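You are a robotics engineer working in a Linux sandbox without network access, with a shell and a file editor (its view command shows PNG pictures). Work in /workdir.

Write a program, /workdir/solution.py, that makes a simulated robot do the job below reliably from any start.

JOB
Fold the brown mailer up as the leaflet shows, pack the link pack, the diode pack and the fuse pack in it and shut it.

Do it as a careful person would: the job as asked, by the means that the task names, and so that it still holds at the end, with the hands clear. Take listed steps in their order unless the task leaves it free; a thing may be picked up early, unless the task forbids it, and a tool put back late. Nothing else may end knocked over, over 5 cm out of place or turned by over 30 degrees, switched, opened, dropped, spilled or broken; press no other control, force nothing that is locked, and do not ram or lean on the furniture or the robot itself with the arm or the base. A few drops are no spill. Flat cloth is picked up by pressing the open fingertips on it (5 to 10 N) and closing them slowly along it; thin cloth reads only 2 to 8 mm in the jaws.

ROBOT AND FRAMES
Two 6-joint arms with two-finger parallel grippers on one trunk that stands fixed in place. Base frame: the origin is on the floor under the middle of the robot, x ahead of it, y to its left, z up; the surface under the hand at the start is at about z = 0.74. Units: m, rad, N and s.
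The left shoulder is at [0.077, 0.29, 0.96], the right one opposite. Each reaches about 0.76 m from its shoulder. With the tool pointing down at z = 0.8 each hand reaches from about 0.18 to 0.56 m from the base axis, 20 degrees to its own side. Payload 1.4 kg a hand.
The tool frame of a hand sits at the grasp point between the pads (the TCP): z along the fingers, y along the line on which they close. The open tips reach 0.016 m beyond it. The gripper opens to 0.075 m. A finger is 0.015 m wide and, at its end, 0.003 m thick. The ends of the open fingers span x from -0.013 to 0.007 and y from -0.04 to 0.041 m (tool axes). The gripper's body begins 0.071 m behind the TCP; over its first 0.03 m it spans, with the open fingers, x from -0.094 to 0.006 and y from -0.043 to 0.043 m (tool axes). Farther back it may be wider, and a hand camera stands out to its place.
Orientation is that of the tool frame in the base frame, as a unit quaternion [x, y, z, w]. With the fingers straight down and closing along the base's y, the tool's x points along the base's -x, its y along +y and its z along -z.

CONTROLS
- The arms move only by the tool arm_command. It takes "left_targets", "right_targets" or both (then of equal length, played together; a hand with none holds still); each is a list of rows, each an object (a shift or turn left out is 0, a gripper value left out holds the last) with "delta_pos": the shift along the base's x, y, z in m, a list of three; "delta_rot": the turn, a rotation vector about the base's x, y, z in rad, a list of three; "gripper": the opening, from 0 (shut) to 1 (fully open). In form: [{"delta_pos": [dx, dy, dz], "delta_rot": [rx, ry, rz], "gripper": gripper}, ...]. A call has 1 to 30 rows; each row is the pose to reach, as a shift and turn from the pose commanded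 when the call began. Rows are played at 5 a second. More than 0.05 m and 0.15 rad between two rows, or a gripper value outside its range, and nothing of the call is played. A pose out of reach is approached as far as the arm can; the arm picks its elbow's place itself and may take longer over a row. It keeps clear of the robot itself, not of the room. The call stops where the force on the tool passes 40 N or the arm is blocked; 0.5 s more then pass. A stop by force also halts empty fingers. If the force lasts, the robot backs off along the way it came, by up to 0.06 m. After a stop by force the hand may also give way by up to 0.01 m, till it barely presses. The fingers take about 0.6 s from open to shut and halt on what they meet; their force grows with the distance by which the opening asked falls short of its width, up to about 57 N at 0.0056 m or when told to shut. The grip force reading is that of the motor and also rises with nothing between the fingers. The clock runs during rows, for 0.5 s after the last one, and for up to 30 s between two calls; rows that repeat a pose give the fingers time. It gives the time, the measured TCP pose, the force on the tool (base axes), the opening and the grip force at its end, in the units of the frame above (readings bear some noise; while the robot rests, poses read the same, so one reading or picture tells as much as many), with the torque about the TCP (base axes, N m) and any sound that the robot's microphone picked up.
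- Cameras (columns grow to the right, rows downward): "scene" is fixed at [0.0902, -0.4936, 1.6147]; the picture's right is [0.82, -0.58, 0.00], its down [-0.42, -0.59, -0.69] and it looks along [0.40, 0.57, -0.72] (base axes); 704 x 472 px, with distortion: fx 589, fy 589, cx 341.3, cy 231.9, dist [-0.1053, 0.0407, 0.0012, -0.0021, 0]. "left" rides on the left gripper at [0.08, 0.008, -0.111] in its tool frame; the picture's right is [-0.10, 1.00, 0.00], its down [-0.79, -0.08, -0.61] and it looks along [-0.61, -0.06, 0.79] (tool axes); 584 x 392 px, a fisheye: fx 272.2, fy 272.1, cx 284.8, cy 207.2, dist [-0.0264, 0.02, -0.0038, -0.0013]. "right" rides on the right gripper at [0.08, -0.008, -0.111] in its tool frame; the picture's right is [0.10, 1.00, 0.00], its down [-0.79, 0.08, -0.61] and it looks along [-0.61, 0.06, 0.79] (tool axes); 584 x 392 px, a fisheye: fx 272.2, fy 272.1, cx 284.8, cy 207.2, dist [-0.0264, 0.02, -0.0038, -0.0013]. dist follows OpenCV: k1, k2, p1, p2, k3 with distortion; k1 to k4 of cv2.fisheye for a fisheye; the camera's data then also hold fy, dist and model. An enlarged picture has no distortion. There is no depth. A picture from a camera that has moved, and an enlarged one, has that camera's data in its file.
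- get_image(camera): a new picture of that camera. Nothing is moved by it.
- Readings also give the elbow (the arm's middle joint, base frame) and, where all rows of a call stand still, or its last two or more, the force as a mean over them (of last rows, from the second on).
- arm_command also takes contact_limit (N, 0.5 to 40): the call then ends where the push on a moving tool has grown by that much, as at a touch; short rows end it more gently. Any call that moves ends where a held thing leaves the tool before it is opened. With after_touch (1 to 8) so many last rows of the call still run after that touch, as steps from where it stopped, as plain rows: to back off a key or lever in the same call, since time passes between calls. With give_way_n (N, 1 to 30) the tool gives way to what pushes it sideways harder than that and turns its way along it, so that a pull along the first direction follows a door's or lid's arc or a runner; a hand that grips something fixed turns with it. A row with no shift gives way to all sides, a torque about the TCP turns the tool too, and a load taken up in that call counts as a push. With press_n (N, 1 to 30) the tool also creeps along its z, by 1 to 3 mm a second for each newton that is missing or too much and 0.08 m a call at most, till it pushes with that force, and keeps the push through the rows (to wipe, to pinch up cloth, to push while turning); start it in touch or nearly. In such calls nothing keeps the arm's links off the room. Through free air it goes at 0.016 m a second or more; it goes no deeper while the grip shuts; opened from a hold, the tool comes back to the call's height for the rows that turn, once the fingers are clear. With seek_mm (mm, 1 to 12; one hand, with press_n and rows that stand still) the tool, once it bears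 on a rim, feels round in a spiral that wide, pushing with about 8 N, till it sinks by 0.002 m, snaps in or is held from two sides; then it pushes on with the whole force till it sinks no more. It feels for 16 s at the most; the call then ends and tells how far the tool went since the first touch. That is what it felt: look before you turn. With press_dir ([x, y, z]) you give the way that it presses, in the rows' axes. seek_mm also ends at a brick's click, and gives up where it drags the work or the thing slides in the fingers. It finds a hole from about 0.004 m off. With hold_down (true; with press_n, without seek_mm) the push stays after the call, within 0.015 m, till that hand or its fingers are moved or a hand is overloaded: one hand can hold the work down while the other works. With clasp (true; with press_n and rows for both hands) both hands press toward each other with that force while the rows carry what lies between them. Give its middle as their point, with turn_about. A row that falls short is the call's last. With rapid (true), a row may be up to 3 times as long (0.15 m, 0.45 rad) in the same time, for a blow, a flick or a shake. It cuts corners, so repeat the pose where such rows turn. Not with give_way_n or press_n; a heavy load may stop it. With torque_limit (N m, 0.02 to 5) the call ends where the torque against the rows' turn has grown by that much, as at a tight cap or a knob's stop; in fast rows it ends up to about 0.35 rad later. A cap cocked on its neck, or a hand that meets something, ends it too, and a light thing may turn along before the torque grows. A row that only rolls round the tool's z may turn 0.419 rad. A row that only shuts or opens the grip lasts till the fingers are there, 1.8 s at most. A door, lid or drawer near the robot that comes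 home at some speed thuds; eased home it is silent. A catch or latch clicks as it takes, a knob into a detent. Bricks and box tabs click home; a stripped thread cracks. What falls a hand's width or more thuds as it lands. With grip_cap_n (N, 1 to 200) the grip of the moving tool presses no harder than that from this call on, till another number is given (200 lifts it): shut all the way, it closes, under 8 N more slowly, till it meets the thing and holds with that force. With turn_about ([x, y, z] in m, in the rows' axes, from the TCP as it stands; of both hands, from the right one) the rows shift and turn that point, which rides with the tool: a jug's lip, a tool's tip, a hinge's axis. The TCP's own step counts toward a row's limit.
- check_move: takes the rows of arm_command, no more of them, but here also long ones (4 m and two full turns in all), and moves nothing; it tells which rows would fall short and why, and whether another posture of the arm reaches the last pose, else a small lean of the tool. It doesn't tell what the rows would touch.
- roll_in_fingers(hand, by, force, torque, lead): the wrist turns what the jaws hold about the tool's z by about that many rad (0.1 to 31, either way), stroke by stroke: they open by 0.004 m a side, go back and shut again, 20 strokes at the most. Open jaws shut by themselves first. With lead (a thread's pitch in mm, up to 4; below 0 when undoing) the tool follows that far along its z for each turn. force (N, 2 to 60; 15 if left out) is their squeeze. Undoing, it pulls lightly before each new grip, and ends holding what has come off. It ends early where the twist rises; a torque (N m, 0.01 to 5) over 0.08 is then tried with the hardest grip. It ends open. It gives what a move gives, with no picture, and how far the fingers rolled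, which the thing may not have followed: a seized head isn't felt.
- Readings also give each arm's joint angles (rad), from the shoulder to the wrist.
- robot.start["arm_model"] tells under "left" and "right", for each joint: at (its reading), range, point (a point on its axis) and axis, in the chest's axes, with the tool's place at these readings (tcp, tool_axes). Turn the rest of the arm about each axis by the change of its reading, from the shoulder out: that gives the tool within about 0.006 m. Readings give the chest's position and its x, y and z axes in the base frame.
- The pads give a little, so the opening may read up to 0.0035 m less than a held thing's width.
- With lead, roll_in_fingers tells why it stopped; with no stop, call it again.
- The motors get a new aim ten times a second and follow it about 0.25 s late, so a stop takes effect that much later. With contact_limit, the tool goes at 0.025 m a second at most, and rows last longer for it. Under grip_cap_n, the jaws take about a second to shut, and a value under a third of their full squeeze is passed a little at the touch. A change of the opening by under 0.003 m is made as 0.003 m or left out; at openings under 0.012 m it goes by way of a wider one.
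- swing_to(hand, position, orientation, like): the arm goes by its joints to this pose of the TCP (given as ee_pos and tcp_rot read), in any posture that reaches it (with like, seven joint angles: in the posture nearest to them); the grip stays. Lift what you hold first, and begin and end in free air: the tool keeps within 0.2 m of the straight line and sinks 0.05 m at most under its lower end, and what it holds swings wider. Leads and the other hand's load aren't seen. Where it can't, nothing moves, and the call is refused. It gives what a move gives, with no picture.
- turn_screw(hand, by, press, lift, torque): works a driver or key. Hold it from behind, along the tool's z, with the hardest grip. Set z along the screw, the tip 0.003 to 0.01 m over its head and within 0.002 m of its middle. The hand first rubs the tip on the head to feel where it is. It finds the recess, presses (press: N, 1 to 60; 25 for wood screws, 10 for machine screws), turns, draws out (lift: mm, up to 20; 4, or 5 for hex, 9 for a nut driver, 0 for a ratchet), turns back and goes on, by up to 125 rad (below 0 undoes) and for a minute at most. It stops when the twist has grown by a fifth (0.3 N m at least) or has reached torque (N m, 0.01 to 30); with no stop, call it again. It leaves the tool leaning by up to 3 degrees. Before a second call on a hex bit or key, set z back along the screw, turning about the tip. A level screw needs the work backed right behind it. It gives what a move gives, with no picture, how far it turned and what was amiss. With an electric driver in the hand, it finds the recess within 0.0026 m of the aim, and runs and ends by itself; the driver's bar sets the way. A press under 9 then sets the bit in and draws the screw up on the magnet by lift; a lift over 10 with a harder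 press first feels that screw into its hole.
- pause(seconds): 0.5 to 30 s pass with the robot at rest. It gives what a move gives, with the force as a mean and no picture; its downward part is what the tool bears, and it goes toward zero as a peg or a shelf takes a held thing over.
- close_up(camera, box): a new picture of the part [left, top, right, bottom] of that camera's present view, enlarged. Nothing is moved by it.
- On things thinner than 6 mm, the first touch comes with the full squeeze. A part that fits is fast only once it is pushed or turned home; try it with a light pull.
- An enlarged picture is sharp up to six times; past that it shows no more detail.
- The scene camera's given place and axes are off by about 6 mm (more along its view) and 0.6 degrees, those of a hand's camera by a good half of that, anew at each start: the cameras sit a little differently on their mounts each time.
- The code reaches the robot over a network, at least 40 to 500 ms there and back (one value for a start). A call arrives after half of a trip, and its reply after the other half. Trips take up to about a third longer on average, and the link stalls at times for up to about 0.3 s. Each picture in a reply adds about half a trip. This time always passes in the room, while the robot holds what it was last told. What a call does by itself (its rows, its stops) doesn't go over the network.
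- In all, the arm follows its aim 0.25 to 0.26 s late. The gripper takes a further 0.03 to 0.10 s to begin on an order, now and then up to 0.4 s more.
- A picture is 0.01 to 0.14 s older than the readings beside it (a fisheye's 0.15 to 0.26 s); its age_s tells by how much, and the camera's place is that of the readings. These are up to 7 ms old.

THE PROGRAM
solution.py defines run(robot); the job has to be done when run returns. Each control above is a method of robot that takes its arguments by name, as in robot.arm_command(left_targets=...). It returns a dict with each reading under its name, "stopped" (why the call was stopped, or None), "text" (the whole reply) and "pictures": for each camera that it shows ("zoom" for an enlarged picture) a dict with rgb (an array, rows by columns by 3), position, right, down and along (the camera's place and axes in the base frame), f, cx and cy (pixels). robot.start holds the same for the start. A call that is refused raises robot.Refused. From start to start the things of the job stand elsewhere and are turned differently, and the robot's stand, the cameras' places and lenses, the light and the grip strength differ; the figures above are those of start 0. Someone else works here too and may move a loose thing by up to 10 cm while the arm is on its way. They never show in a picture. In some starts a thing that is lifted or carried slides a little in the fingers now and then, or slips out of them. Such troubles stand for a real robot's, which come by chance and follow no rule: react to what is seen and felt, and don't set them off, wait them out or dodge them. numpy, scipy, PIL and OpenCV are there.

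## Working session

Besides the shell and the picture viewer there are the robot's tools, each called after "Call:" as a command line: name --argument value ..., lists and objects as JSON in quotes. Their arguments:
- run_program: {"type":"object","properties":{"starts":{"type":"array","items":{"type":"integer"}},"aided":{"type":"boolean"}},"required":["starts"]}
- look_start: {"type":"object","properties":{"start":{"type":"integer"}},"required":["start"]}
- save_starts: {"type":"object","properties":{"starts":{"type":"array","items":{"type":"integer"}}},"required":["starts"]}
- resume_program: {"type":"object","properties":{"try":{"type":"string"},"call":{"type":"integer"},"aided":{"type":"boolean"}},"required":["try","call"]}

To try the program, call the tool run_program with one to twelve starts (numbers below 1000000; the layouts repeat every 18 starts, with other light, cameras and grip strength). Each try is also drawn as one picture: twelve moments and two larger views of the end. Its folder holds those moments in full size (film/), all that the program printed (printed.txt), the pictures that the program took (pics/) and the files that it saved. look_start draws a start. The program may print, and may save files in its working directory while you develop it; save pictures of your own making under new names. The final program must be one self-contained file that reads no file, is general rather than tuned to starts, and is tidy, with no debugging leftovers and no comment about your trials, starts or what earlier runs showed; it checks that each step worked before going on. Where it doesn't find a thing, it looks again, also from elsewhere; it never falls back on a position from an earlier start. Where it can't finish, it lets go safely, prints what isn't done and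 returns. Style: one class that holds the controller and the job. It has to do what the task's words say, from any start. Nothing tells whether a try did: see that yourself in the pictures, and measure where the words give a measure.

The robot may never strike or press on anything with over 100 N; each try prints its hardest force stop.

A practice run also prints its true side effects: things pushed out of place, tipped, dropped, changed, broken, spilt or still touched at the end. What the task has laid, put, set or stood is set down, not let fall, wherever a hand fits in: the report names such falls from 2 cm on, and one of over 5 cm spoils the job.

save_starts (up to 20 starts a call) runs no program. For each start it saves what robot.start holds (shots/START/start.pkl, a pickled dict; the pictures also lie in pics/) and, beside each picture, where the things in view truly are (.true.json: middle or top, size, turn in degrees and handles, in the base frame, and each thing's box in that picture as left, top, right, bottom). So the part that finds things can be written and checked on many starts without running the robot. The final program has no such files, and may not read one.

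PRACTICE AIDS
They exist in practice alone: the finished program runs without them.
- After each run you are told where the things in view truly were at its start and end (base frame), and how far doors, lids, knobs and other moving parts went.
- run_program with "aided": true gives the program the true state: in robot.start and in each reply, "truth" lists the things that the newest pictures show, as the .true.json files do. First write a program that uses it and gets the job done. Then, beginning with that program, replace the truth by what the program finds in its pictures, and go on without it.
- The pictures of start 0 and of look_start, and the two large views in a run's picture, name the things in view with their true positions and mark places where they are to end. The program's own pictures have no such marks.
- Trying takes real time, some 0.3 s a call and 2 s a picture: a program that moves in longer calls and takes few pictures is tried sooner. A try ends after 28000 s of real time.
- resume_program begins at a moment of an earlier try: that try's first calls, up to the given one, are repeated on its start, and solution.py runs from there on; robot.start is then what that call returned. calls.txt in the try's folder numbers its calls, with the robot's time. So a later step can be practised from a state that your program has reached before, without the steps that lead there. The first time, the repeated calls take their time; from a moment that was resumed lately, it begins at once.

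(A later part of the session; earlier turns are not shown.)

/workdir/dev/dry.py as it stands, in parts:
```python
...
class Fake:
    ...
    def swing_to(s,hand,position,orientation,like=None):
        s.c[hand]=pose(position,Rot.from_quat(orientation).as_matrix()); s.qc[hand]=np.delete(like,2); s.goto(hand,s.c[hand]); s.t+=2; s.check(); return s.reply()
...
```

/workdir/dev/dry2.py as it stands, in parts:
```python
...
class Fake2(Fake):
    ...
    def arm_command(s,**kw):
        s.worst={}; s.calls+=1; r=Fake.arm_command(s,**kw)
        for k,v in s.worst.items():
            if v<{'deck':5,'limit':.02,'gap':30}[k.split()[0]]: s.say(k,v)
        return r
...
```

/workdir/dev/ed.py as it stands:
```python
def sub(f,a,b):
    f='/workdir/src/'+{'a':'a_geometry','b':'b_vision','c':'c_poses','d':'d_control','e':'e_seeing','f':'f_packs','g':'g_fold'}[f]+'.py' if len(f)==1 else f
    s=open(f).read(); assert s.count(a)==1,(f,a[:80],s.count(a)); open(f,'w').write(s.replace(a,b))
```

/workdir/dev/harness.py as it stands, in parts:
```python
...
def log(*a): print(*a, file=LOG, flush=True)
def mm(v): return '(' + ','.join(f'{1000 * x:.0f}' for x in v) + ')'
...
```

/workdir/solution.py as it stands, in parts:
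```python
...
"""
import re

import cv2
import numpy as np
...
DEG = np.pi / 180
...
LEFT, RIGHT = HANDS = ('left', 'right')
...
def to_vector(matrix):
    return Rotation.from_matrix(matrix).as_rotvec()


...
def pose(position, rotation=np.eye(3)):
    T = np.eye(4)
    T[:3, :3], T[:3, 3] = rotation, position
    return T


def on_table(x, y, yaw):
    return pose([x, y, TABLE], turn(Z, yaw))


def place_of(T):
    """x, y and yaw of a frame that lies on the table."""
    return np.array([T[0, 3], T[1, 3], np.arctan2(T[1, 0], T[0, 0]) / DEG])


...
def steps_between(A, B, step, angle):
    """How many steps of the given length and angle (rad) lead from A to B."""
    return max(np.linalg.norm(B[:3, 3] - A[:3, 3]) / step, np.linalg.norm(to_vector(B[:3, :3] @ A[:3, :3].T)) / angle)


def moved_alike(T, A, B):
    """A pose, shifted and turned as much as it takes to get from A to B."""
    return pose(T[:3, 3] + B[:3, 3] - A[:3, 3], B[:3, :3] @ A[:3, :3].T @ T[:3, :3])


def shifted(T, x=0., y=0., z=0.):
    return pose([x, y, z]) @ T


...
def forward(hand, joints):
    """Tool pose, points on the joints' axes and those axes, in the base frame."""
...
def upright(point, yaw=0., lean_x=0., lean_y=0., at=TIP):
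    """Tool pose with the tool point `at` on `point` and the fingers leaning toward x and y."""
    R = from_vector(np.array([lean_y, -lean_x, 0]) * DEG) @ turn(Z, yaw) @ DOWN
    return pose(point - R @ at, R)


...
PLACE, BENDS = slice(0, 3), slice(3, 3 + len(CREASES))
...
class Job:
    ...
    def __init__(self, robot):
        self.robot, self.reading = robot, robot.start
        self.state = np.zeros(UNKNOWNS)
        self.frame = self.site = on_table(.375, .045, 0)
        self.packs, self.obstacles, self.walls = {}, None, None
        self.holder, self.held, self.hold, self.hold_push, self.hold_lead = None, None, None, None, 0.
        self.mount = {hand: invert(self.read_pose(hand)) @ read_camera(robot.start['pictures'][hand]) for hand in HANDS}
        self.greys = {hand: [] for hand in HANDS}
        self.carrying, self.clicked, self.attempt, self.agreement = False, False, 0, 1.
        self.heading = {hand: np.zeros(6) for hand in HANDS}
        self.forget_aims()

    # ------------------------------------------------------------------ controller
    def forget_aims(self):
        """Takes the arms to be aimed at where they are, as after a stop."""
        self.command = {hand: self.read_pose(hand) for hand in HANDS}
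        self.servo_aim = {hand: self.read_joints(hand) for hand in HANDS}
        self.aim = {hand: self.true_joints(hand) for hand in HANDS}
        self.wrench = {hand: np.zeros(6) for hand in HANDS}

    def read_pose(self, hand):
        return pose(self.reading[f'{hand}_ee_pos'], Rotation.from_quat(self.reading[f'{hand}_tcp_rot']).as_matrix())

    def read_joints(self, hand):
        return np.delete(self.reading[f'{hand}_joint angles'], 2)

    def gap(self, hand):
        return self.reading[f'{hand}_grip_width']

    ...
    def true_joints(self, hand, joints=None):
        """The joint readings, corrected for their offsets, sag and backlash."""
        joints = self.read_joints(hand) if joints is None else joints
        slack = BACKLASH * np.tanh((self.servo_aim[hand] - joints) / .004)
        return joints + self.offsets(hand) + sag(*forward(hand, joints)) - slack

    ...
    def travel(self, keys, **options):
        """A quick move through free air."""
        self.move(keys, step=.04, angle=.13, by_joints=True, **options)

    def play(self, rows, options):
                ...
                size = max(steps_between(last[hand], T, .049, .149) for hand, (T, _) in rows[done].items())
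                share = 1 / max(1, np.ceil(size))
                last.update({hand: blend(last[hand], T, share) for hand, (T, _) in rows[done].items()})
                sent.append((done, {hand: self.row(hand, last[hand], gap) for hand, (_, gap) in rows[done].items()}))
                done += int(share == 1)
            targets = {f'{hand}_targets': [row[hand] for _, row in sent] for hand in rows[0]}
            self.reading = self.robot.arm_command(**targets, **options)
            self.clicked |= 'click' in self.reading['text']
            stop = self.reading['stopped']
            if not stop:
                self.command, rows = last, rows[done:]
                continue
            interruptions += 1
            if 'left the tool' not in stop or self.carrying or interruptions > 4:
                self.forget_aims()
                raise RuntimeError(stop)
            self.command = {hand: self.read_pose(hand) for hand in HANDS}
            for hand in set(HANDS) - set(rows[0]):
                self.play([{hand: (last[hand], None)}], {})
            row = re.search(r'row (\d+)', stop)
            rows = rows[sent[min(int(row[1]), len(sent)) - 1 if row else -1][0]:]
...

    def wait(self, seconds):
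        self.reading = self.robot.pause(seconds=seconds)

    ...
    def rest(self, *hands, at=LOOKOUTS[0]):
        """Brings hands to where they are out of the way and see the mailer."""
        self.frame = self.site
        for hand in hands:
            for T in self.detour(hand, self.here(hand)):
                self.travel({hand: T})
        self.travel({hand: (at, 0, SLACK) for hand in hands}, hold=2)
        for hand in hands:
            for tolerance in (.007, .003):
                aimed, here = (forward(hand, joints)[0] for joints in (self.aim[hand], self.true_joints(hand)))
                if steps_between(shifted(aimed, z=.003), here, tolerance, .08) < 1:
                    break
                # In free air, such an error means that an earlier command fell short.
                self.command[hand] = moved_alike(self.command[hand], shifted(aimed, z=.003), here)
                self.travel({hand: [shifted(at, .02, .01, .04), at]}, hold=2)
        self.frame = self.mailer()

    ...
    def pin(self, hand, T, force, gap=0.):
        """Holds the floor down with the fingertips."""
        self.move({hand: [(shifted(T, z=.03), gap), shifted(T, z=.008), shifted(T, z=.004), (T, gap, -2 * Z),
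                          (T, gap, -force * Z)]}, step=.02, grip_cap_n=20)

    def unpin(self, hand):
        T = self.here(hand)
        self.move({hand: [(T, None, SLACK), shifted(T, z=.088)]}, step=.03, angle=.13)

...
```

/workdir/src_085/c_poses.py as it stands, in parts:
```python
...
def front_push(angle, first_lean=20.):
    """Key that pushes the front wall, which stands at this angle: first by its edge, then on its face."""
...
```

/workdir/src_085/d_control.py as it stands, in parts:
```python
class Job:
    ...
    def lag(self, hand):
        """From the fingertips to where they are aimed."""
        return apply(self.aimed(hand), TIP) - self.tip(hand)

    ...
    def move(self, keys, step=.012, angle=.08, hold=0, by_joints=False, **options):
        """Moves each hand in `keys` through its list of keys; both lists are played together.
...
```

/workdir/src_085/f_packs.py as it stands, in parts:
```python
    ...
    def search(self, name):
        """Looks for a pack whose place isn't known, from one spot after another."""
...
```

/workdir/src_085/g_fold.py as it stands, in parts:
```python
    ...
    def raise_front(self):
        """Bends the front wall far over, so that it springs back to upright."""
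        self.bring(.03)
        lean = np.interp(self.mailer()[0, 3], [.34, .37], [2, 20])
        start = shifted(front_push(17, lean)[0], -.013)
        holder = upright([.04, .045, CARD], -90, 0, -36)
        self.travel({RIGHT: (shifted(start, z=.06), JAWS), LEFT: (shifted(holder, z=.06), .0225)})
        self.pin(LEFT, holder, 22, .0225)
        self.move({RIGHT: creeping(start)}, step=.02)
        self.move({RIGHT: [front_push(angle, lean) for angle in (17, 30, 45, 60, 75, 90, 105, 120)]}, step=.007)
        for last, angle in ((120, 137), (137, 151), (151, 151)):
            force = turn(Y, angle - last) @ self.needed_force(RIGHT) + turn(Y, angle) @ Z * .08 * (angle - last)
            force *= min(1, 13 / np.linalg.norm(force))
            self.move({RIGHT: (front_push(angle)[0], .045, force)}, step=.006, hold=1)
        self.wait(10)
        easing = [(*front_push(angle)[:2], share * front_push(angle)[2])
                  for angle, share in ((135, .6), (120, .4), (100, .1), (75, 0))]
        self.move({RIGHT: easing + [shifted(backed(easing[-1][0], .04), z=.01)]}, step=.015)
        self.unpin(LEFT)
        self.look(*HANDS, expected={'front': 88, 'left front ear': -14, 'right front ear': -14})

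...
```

```bash
cd /workdir; cat dev/mk.py; grep -n "moved_alike\|forget_aims" src/*.py; cat > /tmp/e86.py <<'EOF'
exec(open('/workdir/dev/ed.py').read())
sub('a', '''def moved_alike(T, A, B):
    """A pose, shifted and turned as much as it takes to get from A to B."""
    return pose(T[:3, 3] + B[:3, 3] - A[:3, 3], B[:3, :3] @ A[:3, :3].T @ T[:3, :3])


''', '')
sub('d', '''        self.heading = {hand: np.zeros(6) for hand in HANDS}
        self.forget_aims()
''', '''        self.heading, self.adrift = {hand: np.zeros(6) for hand in HANDS}, set()
        self.forget_aims()
''')
sub('d', '''            stop = self.reading['stopped']
            if not stop:
''', '''            stop = self.reading['stopped']
            if stop or 'out of reach' in self.reading['text']:
                self.adrift = set(HANDS)
            if not stop:
''')
sub('d', '''    def wait(self, seconds):''', '''    def resync(self, hand):
        """Rows are relative, so a call that ended early leaves an error in all later ones. A swing clears it."""
        T, joints = self.command[hand], np.insert(self.servo_aim[hand], 2, 0)
        with suppress(self.robot.Refused):
            self.reading = self.robot.swing_to(hand=hand, position=T[:3, 3].tolist(), like=joints.tolist(),
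                                               orientation=Rotation.from_matrix(T[:3, :3]).as_quat().tolist())
            self.adrift.discard(hand)

    def wait(self, seconds):''')
sub('a', '''import re
''', '''import re
from contextlib import suppress
''')
sub('e', '''            for tolerance in (.007, .003):
                aimed, here = (forward(hand, joints)[0] for joints in (self.aim[hand], self.true_joints(hand)))
                if steps_between(shifted(aimed, z=.003), here, tolerance, .08) < 1:
                    break
                # In free air, such an error means that an earlier command fell short.
                self.command[hand] = moved_alike(self.command[hand], shifted(aimed, z=.003), here)
                self.travel({hand: [shifted(at, .02, .01, .04), at]}, hold=2)
''', '''            if hand in self.adrift:
                self.resync(hand)
''')
EOF
python3 /tmp/e86.py
cat > dev/x86.py <<'EOF'
def MAIN(j):
    def rd(tag):
        j.wait(.5)
        log(tag, ' '.join(f"{h[0]} read-cmd{mm(j.read_pose(h)[:3,3]-j.command[h][:3,3])} rot{np.round(to_vector(j.read_pose(h)[:3,:3]@j.command[h][:3,:3].T)/DEG,1)} dq{np.round(j.read_joints(h)-j.servo_aim[h],3)} f{np.round(j.reading[h+'_contact_force'])} g{j.gap(h):.4f}" for h in HANDS), 't', j.robot.t)
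    def raw(h, d): j.reading = j.robot.arm_command(**{h + '_targets': [dict(delta_pos=[k * x for x in d]) for k in (.5, 1, 1)]})
    j.site = on_table(.34, .09, 0)
    j.state[PLACE] = place_of(j.site)
    j.travel({h: (upright([-.085, .16, .16], 5, 30, -5), 0) for h in HANDS}, hold=2)
    j.rest(*HANDS); rd('rest')
    j.resync(RIGHT); log(j.reading['text'][:400].replace('\n', ' | '), j.reading['stopped']); rd('swing0')
    j.travel({RIGHT: upright([0, .1, .06], 0, 10, -20)}, hold=2); rd('low')
    j.rest(RIGHT); rd('rest')
    T = upright([0, .1, 0], -90, 0, -20); j.travel({LEFT: (shifted(T, z=.06), 0)}); j.pin(LEFT, T, 16); rd('pinned')
    for d in ([0, 0, .02], [.01, -.03, -.015], [0, .003, .004]):
        raw(RIGHT, d); rd('drift'); j.resync(RIGHT); rd('swing')
        raw(RIGHT, [0, 0, 0]); raw(LEFT, [0, 0, 0]); rd('zero')
        j.travel({RIGHT: upright([0, .1, .06], 0, 10, -20)}, hold=2); rd('low')
        j.rest(RIGHT); rd('rest')
    j.unpin(LEFT); rd('unpinned'); j.rest(LEFT); rd('rest')
EOF
python3 dev/mk.py dev/x86.py; tail -5 solution.py | cut -c1-150
```

```text
#!/usr/bin/env python3
"""mk.py [RUN STEP] [NAME=value ...] [extra.py] : solution.py = src + harness"""
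import sys,glob,pickle,base64,zlib
src=''.join(open(f).read() for f in sorted(glob.glob('/workdir/src/*.py')))+open('/workdir/dev/harness.py').read()
pos=[a for a in sys.argv[1:] if '=' not in a and not a.endswith('.py')]
if pos:
    f=glob.glob(f'/workdir/runs/{pos[0]}*/state{int(pos[1]):02d}.pkl')[0]; raw=open(f,'rb').read(); st=pickle.loads(raw)
    src+=f"STATE=pickle.loads(zlib.decompress(base64.b64decode({base64.b64encode(zlib.compress(raw))!r}))); FIRST={st['i']}\n"; print('try',f.split('/')[-2],'call',st['link'][0])
for a in sys.argv[1:]:
    if a.endswith('.py'): src+=open(a).read()
    elif '=' in a: src+=a+'\n'
open('/workdir/solution.py','w').write(src); compile(src,'solution.py','exec')
src/a_geometry.py:90:def moved_alike(T, A, B):
src/d_control.py:14:        self.forget_aims()
src/d_control.py:18:    def forget_aims(self):
src/d_control.py:161:                self.forget_aims()
src/e_seeing.py:60:                self.command[hand] = moved_alike(self.command[hand], shifted(aimed, z=.003), here)
        raw(RIGHT, d); rd('drift'); j.resync(RIGHT); rd('swing')
        raw(RIGHT, [0, 0, 0]); raw(LEFT, [0, 0, 0]); rd('zero')
        j.travel({RIGHT: upright([0, .1, .06], 0, 10, -20)}, hold=2); rd('low')
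        j.rest(RIGHT); rd('rest')
    j.unpin(LEFT); rd('unpinned'); j.rest(LEFT); rd('rest')
```

Call:
run_program --starts '[149]' --aided true

```text
start 149: the program ran to its end; ended at 73 s after 49 calls; force stops 0; side effects: none; picture: runs/086_start149/film.png
truly, at the start (base frame, m): brown mailer middle [0.335, 0.168, 0.741], turned -119.0 degrees; link pack middle [0.397, -0.195, 0.748], turned 27.0 degrees; brown mailer inside top [0.338, 0.166, 0.743], turned -119.0 degrees; diode pack middle [0.577, -0.182, 0.748], turned 30.0 degrees; fuse pack middle [0.563, 0.372, 0.748], turned 45.0 degrees; brown mailer front wall middle [0.257, 0.211, 0.741], turned to 0.0 degrees (shut 90.0, open 0.0); brown mailer right inner wall middle [0.234, -0.013, 0.741], turned to 0.0 degrees (shut 90.0, open 0.0); brown mailer left outer wall middle [0.401, 0.287, 0.741], turned to -0.0 degrees (shut 90.0, open 0.0); brown mailer right wall top middle [0.251, 0.018, 0.741], turned to 0.0 degrees (shut 90.0, open 0.0); brown mailer back wall middle [0.413, 0.125, 0.741], turned to -0.0 degrees (shut 90.0, open 0.0); brown mailer left front ear middle [0.319, 0.32, 0.741], turned to -0.0 degrees (shut 90.0, open 0.0); brown mailer right outer wall middle [0.269, 0.049, 0.741], turned to -0.0 degrees (shut 90.0, open 0.0); brown mailer right back ear middle [0.351, 0.016, 0.741], turned to 0.0 degrees (shut 90.0, open 0.0); brown mailer left back ear middle [0.472, 0.234, 0.741], turned to 0.0 degrees (shut 90.0, open 0.0); brown mailer left wall top middle [0.419, 0.318, 0.741], turned to 0.0 degrees (shut 90.0, open 0.0); brown mailer right front ear middle [0.197, 0.102, 0.741], turned to -0.0 degrees (shut 90.0, open 0.0)
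truly, at the end (base frame, m): brown mailer middle [0.335, 0.168, 0.741], turned -119.0 degrees; link pack middle [0.397, -0.195, 0.748], turned 27.0 degrees; brown mailer inside top [0.338, 0.166, 0.743], turned -119.0 degrees; diode pack middle [0.577, -0.182, 0.748], turned 30.0 degrees; fuse pack middle [0.563, 0.372, 0.748], turned 45.0 degrees; brown mailer left front ear middle [0.319, 0.32, 0.742], turned to 0.0 degrees (shut 90.0, open 0.0); brown mailer front wall middle [0.257, 0.211, 0.742], turned to 0.0 degrees (shut 90.0, open 0.0); brown mailer left outer wall middle [0.401, 0.287, 0.742], turned to 0.0 degrees (shut 90.0, open 0.0); brown mailer right inner wall middle [0.234, -0.013, 0.742], turned to -0.0 degrees (shut 90.0, open 0.0); brown mailer left wall top middle [0.419, 0.318, 0.742], turned to -0.0 degrees (shut 90.0, open 0.0); four-stud strip middle [0.28, -0.25, 0.745], turned -3.0 degrees; brown mailer right wall top middle [0.251, 0.018, 0.742], turned to -0.0 degrees (shut 90.0, open 0.0); brown mailer right back ear middle [0.351, 0.016, 0.742], turned to 0.0 degrees (shut 90.0, open 0.0); brown mailer left inner wall middle [0.436, 0.349, 0.742], turned to -0.0 degrees (shut 90.0, open 0.0); brown mailer right outer wall middle [0.269, 0.049, 0.742], turned to 0.0 degrees (shut 90.0, open 0.0); brown mailer right lid wing middle [0.433, -0.02, 0.742], turned to -0.0 degrees (shut 90.0, open 0.0)
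truly, parts that move: brown mailer front wall turns from 90 (shut) to 0 (open) degrees: 0 at the start, 0 to 0 on the way, 0 at the end; brown mailer right inner wall turns from 90 (shut) to 0 (open) degrees: 0 at the start, 0 to 0 on the way, -0 at the end; brown mailer left outer wall turns from 90 (shut) to 0 (open) degrees: -0 at the start, -0 to -0 on the way, 0 at the end; brown mailer right wall top turns from 90 (shut) to 0 (open) degrees: 0 at the start, 0 to 0 on the way, -0 at the end; brown mailer back wall turns from 90 (shut) to 0 (open) degrees: -0 at the start, -0 to -0 on the way, 0 at the end; brown mailer left front ear turns from 90 (shut) to 0 (open) degrees: -0 at the start, -0 to -0 on the way, 0 at the end; brown mailer right outer wall turns from 90 (shut) to 0 (open) degrees: -0 at the start, -0 to -0 on the way, 0 at the end; brown mailer right back ear turns from 90 (shut) to 0 (open) degrees: 0 at the start, 0 to 0 on the way, 0 at the end
END  49 73
```

```bash
cd /workdir; d=$(ls -d runs/*_start149 | tail -1); grep -v "^  [0-9]* t" $d/log.txt | cut -c1-420
```

```text
rest l read-cmd(8,0,7) rot[ 0.5 -1.7  0.5] dq[ 0.009 -0.005 -0.017 -0.01   0.015  0.015] f[ 1. -2.  1.] g0.0000 r read-cmd(2,1,6) rot[ 0.2 -0.7 -0.8] dq[ 0.005 -0.009 -0.014  0.011  0.014  0.014] f[-2.  0.  3.] g0.0000 t 5.7
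t: 6.5 | left_ee_pos: [0.2866, 0.3019, 0.8942] | left_tcp_rot: [0.168, 0.959, -0.049, 0.225] | left_contact_force: [1.0, -1.6, 0.8] | left_wrist_torque: [0.02, -0.07, 0.09] | left_grip_width: 0.0 | left_finger_force: 40.7 | left_joint angles: [-0.089, -0.37, 0.0, 2.487, 0.606, 1.363, -0.393] | left_elbow: [-0.015, 0.293, 1.2058] | right_ee_pos: [0.2873, -0.121, 0.8938] | right_tcp_rot: [-0.167, 0.958, 0.05, 0.229] | 
swing0 l read-cmd(8,0,6) rot[ 0.6 -1.6  0.7] dq[ 0.009 -0.005 -0.017 -0.01   0.013  0.015] f[ 1. -2.  1.] g0.0000 r read-cmd(2,1,5) rot[ 0.2 -0.7 -0.8] dq[ 0.005 -0.009 -0.012  0.011  0.014  0.014] f[0. 1. 2.] g0.0000 t 7.7
low l read-cmd(8,0,6) rot[ 0.5 -1.6  0.6] dq[ 0.009 -0.005 -0.015 -0.01   0.013  0.015] f[ 0. -1.  2.] g0.0000 r read-cmd(-6,-5,-0) rot[-1.5 -0.1  0.7] dq[ 0.007 -0.017  0.017  0.016  0.019 -0.011] f[-5. -3.  1.] g0.0000 t 11.0
rest l read-cmd(7,1,6) rot[ 0.6 -1.5  0.6] dq[ 0.009 -0.005 -0.015 -0.01   0.013  0.015] f[ 1. -2.  2.] g0.0000 r read-cmd(5,6,2) rot[ 1.3 -0.  -0.4] dq[-0.005  0.016 -0.021 -0.01  -0.014  0.01 ] f[3. 2. 2.] g0.0000 t 14.3
pinned l read-cmd(31,-13,27) rot[-2.9 -5.5  0.8] dq[-0.002 -0.079 -0.04   0.008 -0.016  0.012] f[-1.  2. 24.] g0.0000 r read-cmd(4,6,2) rot[ 1.3  0.1 -0.4] dq[-0.003  0.016 -0.019 -0.008 -0.014  0.01 ] f[4. 3. 0.] g0.0000 t 21.3
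drift l read-cmd(31,-13,27) rot[-2.9 -5.5  0.8] dq[-0.002 -0.079 -0.04   0.008 -0.018  0.012] f[-0.  1. 24.] g0.0000 r read-cmd(-4,-1,11) rot[-0.1  1.5 -0.4] dq[-0.005 -0.014 -0.042  0.077 -0.014  0.009] f[ 1. -1. -3.] g0.0000 t 23.6
swing l read-cmd(31,-13,27) rot[-2.9 -5.5  0.8] dq[-0.002 -0.079 -0.04   0.008 -0.018  0.012] f[ 0.  2. 23.] g0.0000 r read-cmd(0,2,6) rot[ 1.1  0.2 -0.3] dq[-0.003 -0.012 -0.015  0.018 -0.014  0.01 ] f[ 1. -1.  3.] g0.0000 t 25.6
zero l read-cmd(31,-13,27) rot[-2.9 -5.5  0.8] dq[-0.002 -0.079 -0.04   0.008 -0.018  0.012] f[-1.  2. 23.] g0.0000 r read-cmd(-0,2,6) rot[ 1.1  0.3 -0.2] dq[-0.003 -0.01  -0.015  0.016 -0.014  0.01 ] f[1. 0. 3.] g0.0000 t 29.1
low l read-cmd(31,-13,27) rot[-2.9 -5.5  0.8] dq[-0.002 -0.081 -0.04   0.008 -0.018  0.012] f[-1.  1. 23.] g0.0000 r read-cmd(-5,-7,1) rot[-1.4 -0.2  0.7] dq[ 0.    -0.022  0.02   0.016  0.013 -0.02 ] f[-4. -3.  1.] g0.0000 t 32.5
rest l read-cmd(31,-13,27) rot[-2.9 -5.5  0.8] dq[-0.004 -0.081 -0.04   0.008 -0.018  0.012] f[ 0.  2. 23.] g0.0000 r read-cmd(5,6,1) rot[ 1.6  0.1 -0.3] dq[-0.012  0.016 -0.014 -0.021 -0.023  0.007] f[ 4.  2. -1.] g0.0000 t 35.8
drift l read-cmd(31,-13,27) rot[-2.9 -5.5  0.8] dq[-0.004 -0.081 -0.04   0.008 -0.018  0.012] f[ 0.  2. 24.] g0.0000 r read-cmd(10,-30,-17) rot[-0.6  0.7 -0.5] dq[-0.122 -0.005  0.072 -0.064 -0.051 -0.101] f[3. 4. 0.] g0.0000 t 38.2
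swing l read-cmd(31,-13,27) rot[-2.9 -5.5  0.8] dq[-0.004 -0.081 -0.04   0.008 -0.018  0.012] f[-1.  2. 23.] g0.0000 r read-cmd(-2,-1,-2) rot[0.5 0.2 0.8] dq[-0.005 -0.01   0.018 -0.012 -0.016 -0.014] f[-2. -4. -2.] g0.0000 t 40.2
zero l read-cmd(31,-13,27) rot[-3.  -5.5  0.8] dq[-0.004 -0.081 -0.04   0.006 -0.018  0.012] f[-1.  1. 24.] g0.0000 r read-cmd(-2,-1,-2) rot[0.5 0.2 0.8] dq[-0.005 -0.009  0.016 -0.012 -0.016 -0.014] f[-1. -3. -2.] g0.0000 t 43.7
low l read-cmd(31,-13,27) rot[-3.1 -5.5  0.7] dq[-0.004 -0.081 -0.04   0.006 -0.02   0.012] f[-0.  2. 23.] g0.0000 r read-cmd(-6,-6,0) rot[-1.5 -0.1  0.7] dq[ 0.004 -0.017  0.015  0.019  0.017 -0.014] f[-6. -2.  1.] g0.0000 t 47.0
rest l read-cmd(31,-13,26) rot[-3.1 -5.5  0.7] dq[-0.004 -0.081 -0.04   0.006 -0.02   0.01 ] f[-1.  1. 24.] g0.0000 r read-cmd(5,6,2) rot[ 1.5  0.1 -0.5] dq[-0.005  0.012 -0.019 -0.01  -0.017  0.012] f[3. 3. 1.] g0.0000 t 50.4
drift l read-cmd(31,-13,26) rot[-3.1 -5.5  0.7] dq[-0.004 -0.081 -0.04   0.006 -0.02   0.01 ] f[ 0.  1. 24.] g0.0000 r read-cmd(1,5,2) rot[ 0.8  0.6 -0.1] dq[ 0.002  0.012 -0.019  0.004 -0.014  0.012] f[ 2. -0. -1.] g0.0000 t 52.7
swing l read-cmd(31,-13,26) rot[-3.1 -5.5  0.7] dq[-0.004 -0.081 -0.04   0.006 -0.02   0.01 ] f[-1.  2. 24.] g0.0000 r read-cmd(1,4,1) rot[ 0.7  0.7 -0.3] dq[-0.001  0.012 -0.015  0.004 -0.012  0.01 ] f[2. 3. 1.] g0.0000 t 54.6
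zero l read-cmd(31,-13,26) rot[-3.1 -5.5  0.7] dq[-0.004 -0.081 -0.04   0.006 -0.02   0.01 ] f[ 0.  0. 23.] g0.0000 r read-cmd(1,4,1) rot[ 0.7  0.7 -0.3] dq[-0.001  0.012 -0.014  0.004 -0.012  0.01 ] f[2. 4. 2.] g0.0000 t 58.2
low l read-cmd(31,-13,26) rot[-3.1 -5.5  0.7] dq[-0.004 -0.081 -0.038  0.006 -0.02   0.01 ] f[-1.  1. 24.] g0.0000 r read-cmd(-4,-5,-0) rot[-1.2 -0.3  0.7] dq[ 0.004 -0.017  0.019  0.007  0.017 -0.014] f[-4. -2.  0.] g0.0000 t 61.5
rest l read-cmd(31,-13,26) rot[-3.1 -5.5  0.7] dq[-0.004 -0.081 -0.038  0.006 -0.02   0.01 ] f[-1.  1. 24.] g0.0000 r read-cmd(5,7,2) rot[ 1.7  0.  -0.4] dq[-0.006  0.018 -0.021 -0.015 -0.019  0.01 ] f[3. 4. 1.] g0.0000 t 64.9
unpinned l read-cmd(-4,5,-8) rot[1.  1.1 0.8] dq[-0.005  0.013  0.02  -0.011  0.013  0.009] f[ 0.  1. -3.] g0.0000 r read-cmd(5,7,2) rot[ 1.5  0.1 -0.3] dq[-0.006  0.018 -0.017 -0.015 -0.019  0.01 ] f[4. 3. 1.] g0.0000 t 68.4
rest l read-cmd(-1,-2,1) rot[-0.2  0.4 -1.3] dq[ 0.007  0.004 -0.012  0.018 -0.008 -0.014] f[2. 0. 2.] g0.0000 r read-cmd(4,7,1) rot[ 1.4  0.1 -0.4] dq[-0.006  0.018 -0.017 -0.014 -0.019  0.01 ] f[4. 2. 0.] g0.0000 t 72.9
END  49 72.9 
```

```bash
cd /workdir; cat > /tmp/e87.py <<'EOF'
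exec(open('/workdir/dev/ed.py').read())
sub('g', '''        self.move({RIGHT: [front_push(angle, lean) for angle in (17, 30, 45, 60, 75, 90, 105, 120)]}, step=.007)
''', '''        low = np.clip(self.lag(RIGHT)[2] - .001 - .002 * self.attempt, -.008, 0)
        keys = [front_push(angle, lean) for angle in (17, 30, 45, 60, 75, 90, 105, 120)]
        self.move({RIGHT: [(shifted(T, z=low), *rest) for T, *rest in keys]}, step=.007)
''')
EOF
python3 /tmp/e87.py
cat > /tmp/t12.py <<'EOF'
import re,glob,sys
for f in sorted(glob.glob('/workdir/runs/0[789]*/log.txt')):
    if f.split('/')[3]<sys.argv[1]: continue
    L=open(f).read().split('\n'); 
    try: i=[k for k,l in enumerate(L) if l.startswith('== 5')][0]
    except: continue
    j=([k for k,l in enumerate(L) if l.startswith('== 6')]+[len(L)])[0]
    loc=[l for l in L[:i] if 'LOC' in l]
    if not loc: continue
    x=float(re.search(r'\[\s*([-\d.]+)',loc[-1])[1])
    rows=[l for l in L[i:j] if 'pinch_up' in l]
    out=[]
    for k in range(0,len(rows)-7,8):
        g=lambda l:re.search(r'g([\d.]+)f(\S+)',l); fr=lambda l:(re.search(r'front=(\d+)',l) or [0,'0'])[1]
        out.append(f"g{g(rows[k+4])[1]}{g(rows[k+4])[2]} g{g(rows[k+5])[1]} {fr(rows[k+5])}>{fr(rows[k+6])}")
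    if x<.352 or len(out)>1: print(f.split('/')[3],x,' | '.join(out))
EOF
python3 /tmp/t12.py 077; python3 dev/mk.py LAST=6
```

```text
077_start37 0.337 g65.5[-5,1,22] g65.2 6>44
077_start41 0.338 g63.7[-7,2,25] g63.5 5>44
077_start42 0.347 g64.7[-6,1,20] g64.5 8>46
077_start44 0.349 g62.6[-4,2,22] g62.4 6>45
077_start46 0.378 g72.5[-11,1,21] g38.0 0>0 | g68.5[-9,1,20] g44.7 0>0 | g64.3[-7,2,21] g40.7 0>0 | g61.5[-5,0,19] g61.5 7>46
080_start41 0.34 g64.7[-6,2,24] g64.4 5>45
080_start60 0.341 g62.0[-3,1,14] g60.8 5>43
080_start69 0.337 g65.6[-6,2,24] g64.8 6>46
081_start73 0.333 g66.1[-7,2,24] g66.1 6>44
081_start76 0.348 g62.5[-2,1,22] g62.3 6>46
081_start77 0.334 g60.8[-8,2,24] g60.8 4>43
081_start78 0.342 g64.2[-7,3,20] g63.2 6>46
082_start114 0.344 g64.6[-5,2,19] g64.6 7>46
082_start116 0.348 g63.6[-4,1,22] g63.6 6>45
082_start123 0.341 g61.8[-4,1,22] g61.5 6>46
083_start127 0.336 g65.2[-7,2,24] g64.2 6>46
083_start131 0.336 g68.0[-5,0,13] g67.8 6>10 | g64.0[-6,1,18] g63.8 15>54
083_start132 0.341 g63.7[-6,1,20] g63.4 6>45
```

Call:
run_program --starts '[149,167,131,163,145,127,159,141,150,168,157]' --aided true

```text
start 149: the program ran to its end; ended at 203 s after 106 calls; force stops 0; side effects: none; picture: runs/087_start149/film.png
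truly, at the start (base frame, m): brown mailer middle [0.335, 0.168, 0.741], turned -119.0 degrees; link pack middle [0.397, -0.195, 0.748], turned 27.0 degrees; brown mailer inside top [0.338, 0.166, 0.743], turned -119.0 degrees; diode pack middle [0.577, -0.182, 0.748], turned 30.0 degrees; fuse pack middle [0.563, 0.372, 0.748], turned 45.0 degrees; brown mailer front wall middle [0.257, 0.211, 0.741], turned to 0.0 degrees (shut 90.0, open 0.0); brown mailer right inner wall middle [0.234, -0.013, 0.741], turned to 0.0 degrees (shut 90.0, open 0.0); brown mailer left outer wall middle [0.401, 0.287, 0.741], turned to -0.0 degrees (shut 90.0, open 0.0); brown mailer right wall top middle [0.251, 0.018, 0.741], turned to 0.0 degrees (shut 90.0, open 0.0); brown mailer back wall middle [0.413, 0.125, 0.741], turned to -0.0 degrees (shut 90.0, open 0.0); brown mailer left front ear middle [0.319, 0.32, 0.741], turned to -0.0 degrees (shut 90.0, open 0.0); brown mailer right outer wall middle [0.269, 0.049, 0.741], turned to -0.0 degrees (shut 90.0, open 0.0); brown mailer right back ear middle [0.351, 0.016, 0.741], turned to 0.0 degrees (shut 90.0, open 0.0); brown mailer left back ear middle [0.472, 0.234, 0.741], turned to 0.0 degrees (shut 90.0, open 0.0); brown mailer left wall top middle [0.419, 0.318, 0.741], turned to 0.0 degrees (shut 90.0, open 0.0); brown mailer right front ear middle [0.197, 0.102, 0.741], turned to -0.0 degrees (shut 90.0, open 0.0)
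truly, at the end (base frame, m): brown mailer middle [0.334, 0.098, 0.742], turned -90.0 degrees; link pack middle [0.414, -0.217, 0.748], turned 27.0 degrees; brown mailer inside top [0.338, 0.098, 0.743], turned -90.0 degrees; diode pack middle [0.584, -0.187, 0.748], turned 30.0 degrees; fuse pack middle [0.563, 0.372, 0.748], turned 45.0 degrees; brown mailer left front ear middle [0.271, 0.223, 0.772], turned to -11.8 degrees (shut 90.0, open 0.0); brown mailer left inner wall middle [0.334, 0.304, 0.753], turned to 20.6 degrees (shut 90.0, open 0.0); brown mailer right inner wall middle [0.334, -0.106, 0.753], turned to 21.8 degrees (shut 90.0, open 0.0); brown mailer right front ear middle [0.271, -0.026, 0.772], turned to -11.8 degrees (shut 90.0, open 0.0); brown mailer left wall top middle [0.334, 0.27, 0.742], turned to -0.1 degrees (shut 90.0, open 0.0); brown mailer right wall top middle [0.334, -0.073, 0.742], turned to -0.0 degrees (shut 90.0, open 0.0); brown mailer left outer wall middle [0.334, 0.234, 0.742], turned to 0.0 degrees (shut 90.0, open 0.0); brown mailer right outer wall middle [0.334, -0.038, 0.742], turned to 0.1 degrees (shut 90.0, open 0.0); four-stud strip middle [0.28, -0.25, 0.745], turned -3.0 degrees; brown mailer left back ear middle [0.422, 0.223, 0.742], turned to 0.1 degrees (shut 90.0, open 0.0); brown mailer right back ear middle [0.422, -0.027, 0.742], turned to 0.2 degrees (shut 90.0, open 0.0)
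truly, parts that move: brown mailer front wall turns from 90 (shut) to 0 (open) degrees: 0 at the start, 0 to 146.1 on the way, 86.8 at the end; brown mailer right inner wall turns from 90 (shut) to 0 (open) degrees: 0 at the start, 0 to 50.5 on the way, 21.8 at the end; brown mailer left outer wall turns from 90 (shut) to 0 (open) degrees: -0 at the start, -0.1 to 0.1 on the way, 0 at the end; brown mailer right wall top turns from 90 (shut) to 0 (open) degrees: 0 at the start, -0.4 to 0.6 on the way, -0 at the end; brown mailer back wall turns from 90 (shut) to 0 (open) degrees: -0 at the start, -0.1 to 0.1 on the way, 0.1 at the end; brown mailer left front ear turns from 90 (shut) to 0 (open) degrees: -0 at the start, -26.7 to -0 on the way, -11.8 at the end; brown mailer right outer wall turns from 90 (shut) to 0 (open) degrees: -0 at the start, -0.1 to 0.2 on the way, 0.1 at the end; brown mailer right back ear turns from 90 (shut) to 0 (open) degrees: 0 at the start, -0.1 to 0.2 on the way, 0.2 at the end
END raise the front wall 106 203  box(-1,-2)-0 lfe=-12 li=21 rfe=-12 ri=22

start 167: the program ran to its end; ended at 207 s after 106 calls; force stops 0; side effects: none; picture: runs/087_start167/film.png
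truly, at the start (base frame, m): brown mailer middle [0.335, 0.168, 0.741], turned -119.0 degrees; link pack middle [0.397, -0.195, 0.748], turned 27.0 degrees; brown mailer inside top [0.338, 0.166, 0.743], turned -119.0 degrees; diode pack middle [0.577, -0.182, 0.748], turned 30.0 degrees; fuse pack middle [0.563, 0.372, 0.748], turned 45.0 degrees; brown mailer front wall middle [0.257, 0.211, 0.741], turned to 0.0 degrees (shut 90.0, open 0.0); brown mailer right inner wall middle [0.234, -0.013, 0.741], turned to 0.0 degrees (shut 90.0, open 0.0); brown mailer left outer wall middle [0.401, 0.287, 0.741], turned to -0.0 degrees (shut 90.0, open 0.0); brown mailer right wall top middle [0.251, 0.018, 0.741], turned to 0.0 degrees (shut 90.0, open 0.0); brown mailer left front ear middle [0.319, 0.32, 0.741], turned to -0.0 degrees (shut 90.0, open 0.0); brown mailer back wall middle [0.413, 0.125, 0.741], turned to -0.0 degrees (shut 90.0, open 0.0); brown mailer right outer wall middle [0.269, 0.049, 0.741], turned to -0.0 degrees (shut 90.0, open 0.0); brown mailer right back ear middle [0.351, 0.016, 0.741], turned to 0.0 degrees (shut 90.0, open 0.0); brown mailer left wall top middle [0.419, 0.318, 0.741], turned to 0.0 degrees (shut 90.0, open 0.0); brown mailer left back ear middle [0.472, 0.234, 0.741], turned to 0.0 degrees (shut 90.0, open 0.0); brown mailer right front ear middle [0.197, 0.102, 0.741], turned to -0.0 degrees (shut 90.0, open 0.0)
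truly, at the end (base frame, m): brown mailer middle [0.329, 0.101, 0.742], turned -91.0 degrees; link pack middle [0.415, -0.219, 0.748], turned 27.0 degrees; brown mailer inside top [0.333, 0.101, 0.743], turned -91.0 degrees; diode pack middle [0.579, -0.198, 0.748], turned 30.0 degrees; fuse pack middle [0.563, 0.372, 0.748], turned 45.0 degrees; brown mailer left front ear middle [0.269, 0.227, 0.772], turned to -11.9 degrees (shut 90.0, open 0.0); brown mailer right inner wall middle [0.325, -0.104, 0.753], turned to 21.8 degrees (shut 90.0, open 0.0); brown mailer left inner wall middle [0.334, 0.306, 0.753], turned to 21.4 degrees (shut 90.0, open 0.0); brown mailer right front ear middle [0.263, -0.022, 0.772], turned to -11.9 degrees (shut 90.0, open 0.0); brown mailer left wall top middle [0.334, 0.273, 0.742], turned to -0.0 degrees (shut 90.0, open 0.0); brown mailer right wall top middle [0.325, -0.071, 0.742], turned to -0.9 degrees (shut 90.0, open 0.0); brown mailer left outer wall middle [0.333, 0.237, 0.742], turned to 0.0 degrees (shut 90.0, open 0.0); brown mailer right outer wall middle [0.326, -0.035, 0.742], turned to 0.1 degrees (shut 90.0, open 0.0); four-stud strip middle [0.28, -0.25, 0.745], turned -3.0 degrees; brown mailer right back ear middle [0.414, -0.026, 0.742], turned to 0.2 degrees (shut 90.0, open 0.0); brown mailer left back ear middle [0.42, 0.224, 0.742], turned to 0.1 degrees (shut 90.0, open 0.0)
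truly, parts that move: brown mailer front wall turns from 90 (shut) to 0 (open) degrees: 0 at the start, 0 to 146.3 on the way, 86.9 at the end; brown mailer right inner wall turns from 90 (shut) to 0 (open) degrees: 0 at the start, 0 to 50 on the way, 21.8 at the end; brown mailer left outer wall turns from 90 (shut) to 0 (open) degrees: -0 at the start, -0.1 to 0.1 on the way, 0 at the end; brown mailer right wall top turns from 90 (shut) to 0 (open) degrees: 0 at the start, -1 to 0.3 on the way, -0.9 at the end; brown mailer left front ear turns from 90 (shut) to 0 (open) degrees: -0 at the start, -27.1 to -0 on the way, -11.9 at the end; brown mailer back wall turns from 90 (shut) to 0 (open) degrees: -0 at the start, -0.1 to 0.1 on the way, 0 at the end; brown mailer right outer wall turns from 90 (shut) to 0 (open) degrees: -0 at the start, -0.1 to 0.5 on the way, 0.1 at the end; brown mailer right back ear turns from 90 (shut) to 0 (open) degrees: 0 at the start, -0.1 to 0.2 on the way, 0.2 at the end
END raise the front wall 106 206  box(-1,-2)0 lfe=-12 li=21 rfe=-12 rt=-1 ri=22

start 131: the program ran to its end; ended at 199 s after 106 calls; force stops 0; side effects: none; picture: runs/087_start131/film.png
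truly, at the start (base frame, m): brown mailer middle [0.335, 0.168, 0.741], turned -119.0 degrees; link pack middle [0.397, -0.195, 0.748], turned 27.0 degrees; brown mailer inside top [0.338, 0.166, 0.743], turned -119.0 degrees; diode pack middle [0.577, -0.182, 0.748], turned 30.0 degrees; fuse pack middle [0.563, 0.372, 0.748], turned 45.0 degrees; brown mailer front wall middle [0.257, 0.211, 0.741], turned to 0.0 degrees (shut 90.0, open 0.0); brown mailer left front ear middle [0.319, 0.32, 0.741], turned to -0.0 degrees (shut 90.0, open 0.0); brown mailer left outer wall middle [0.401, 0.287, 0.741], turned to -0.0 degrees (shut 90.0, open 0.0); brown mailer right inner wall middle [0.234, -0.013, 0.741], turned to 0.0 degrees (shut 90.0, open 0.0); brown mailer right wall top middle [0.251, 0.018, 0.741], turned to 0.0 degrees (shut 90.0, open 0.0); brown mailer left wall top middle [0.419, 0.318, 0.741], turned to 0.0 degrees (shut 90.0, open 0.0); brown mailer right outer wall middle [0.269, 0.049, 0.741], turned to -0.0 degrees (shut 90.0, open 0.0); brown mailer right back ear middle [0.351, 0.016, 0.741], turned to 0.0 degrees (shut 90.0, open 0.0); brown mailer left inner wall middle [0.436, 0.349, 0.741], turned to 0.0 degrees (shut 90.0, open 0.0); brown mailer back wall middle [0.413, 0.125, 0.741], turned to -0.0 degrees (shut 90.0, open 0.0); brown mailer left back ear middle [0.472, 0.234, 0.741], turned to 0.0 degrees (shut 90.0, open 0.0)
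truly, at the end (base frame, m): brown mailer middle [0.333, 0.093, 0.742], turned -88.0 degrees; link pack middle [0.415, -0.219, 0.748], turned 27.0 degrees; brown mailer inside top [0.337, 0.094, 0.743], turned -88.0 degrees; diode pack middle [0.578, -0.198, 0.748], turned 29.0 degrees; fuse pack middle [0.563, 0.372, 0.748], turned 45.0 degrees; brown mailer right front ear middle [0.274, -0.033, 0.772], turned to -11.9 degrees (shut 90.0, open 0.0); brown mailer left inner wall middle [0.327, 0.298, 0.753], turned to 21.6 degrees (shut 90.0, open 0.0); brown mailer left front ear middle [0.266, 0.216, 0.772], turned to -11.9 degrees (shut 90.0, open 0.0); brown mailer right inner wall middle [0.339, -0.112, 0.753], turned to 21.0 degrees (shut 90.0, open 0.0); brown mailer left wall top middle [0.328, 0.265, 0.742], turned to 0.0 degrees (shut 90.0, open 0.0); brown mailer right wall top middle [0.338, -0.078, 0.742], turned to -0.7 degrees (shut 90.0, open 0.0); brown mailer left outer wall middle [0.329, 0.229, 0.742], turned to 0.0 degrees (shut 90.0, open 0.0); brown mailer right outer wall middle [0.337, -0.043, 0.742], turned to 0.1 degrees (shut 90.0, open 0.0); four-stud strip middle [0.28, -0.25, 0.745], turned -3.0 degrees; brown mailer left back ear middle [0.417, 0.221, 0.742], turned to 0.0 degrees (shut 90.0, open 0.0); brown mailer right back ear middle [0.425, -0.029, 0.742], turned to 0.2 degrees (shut 90.0, open 0.0)
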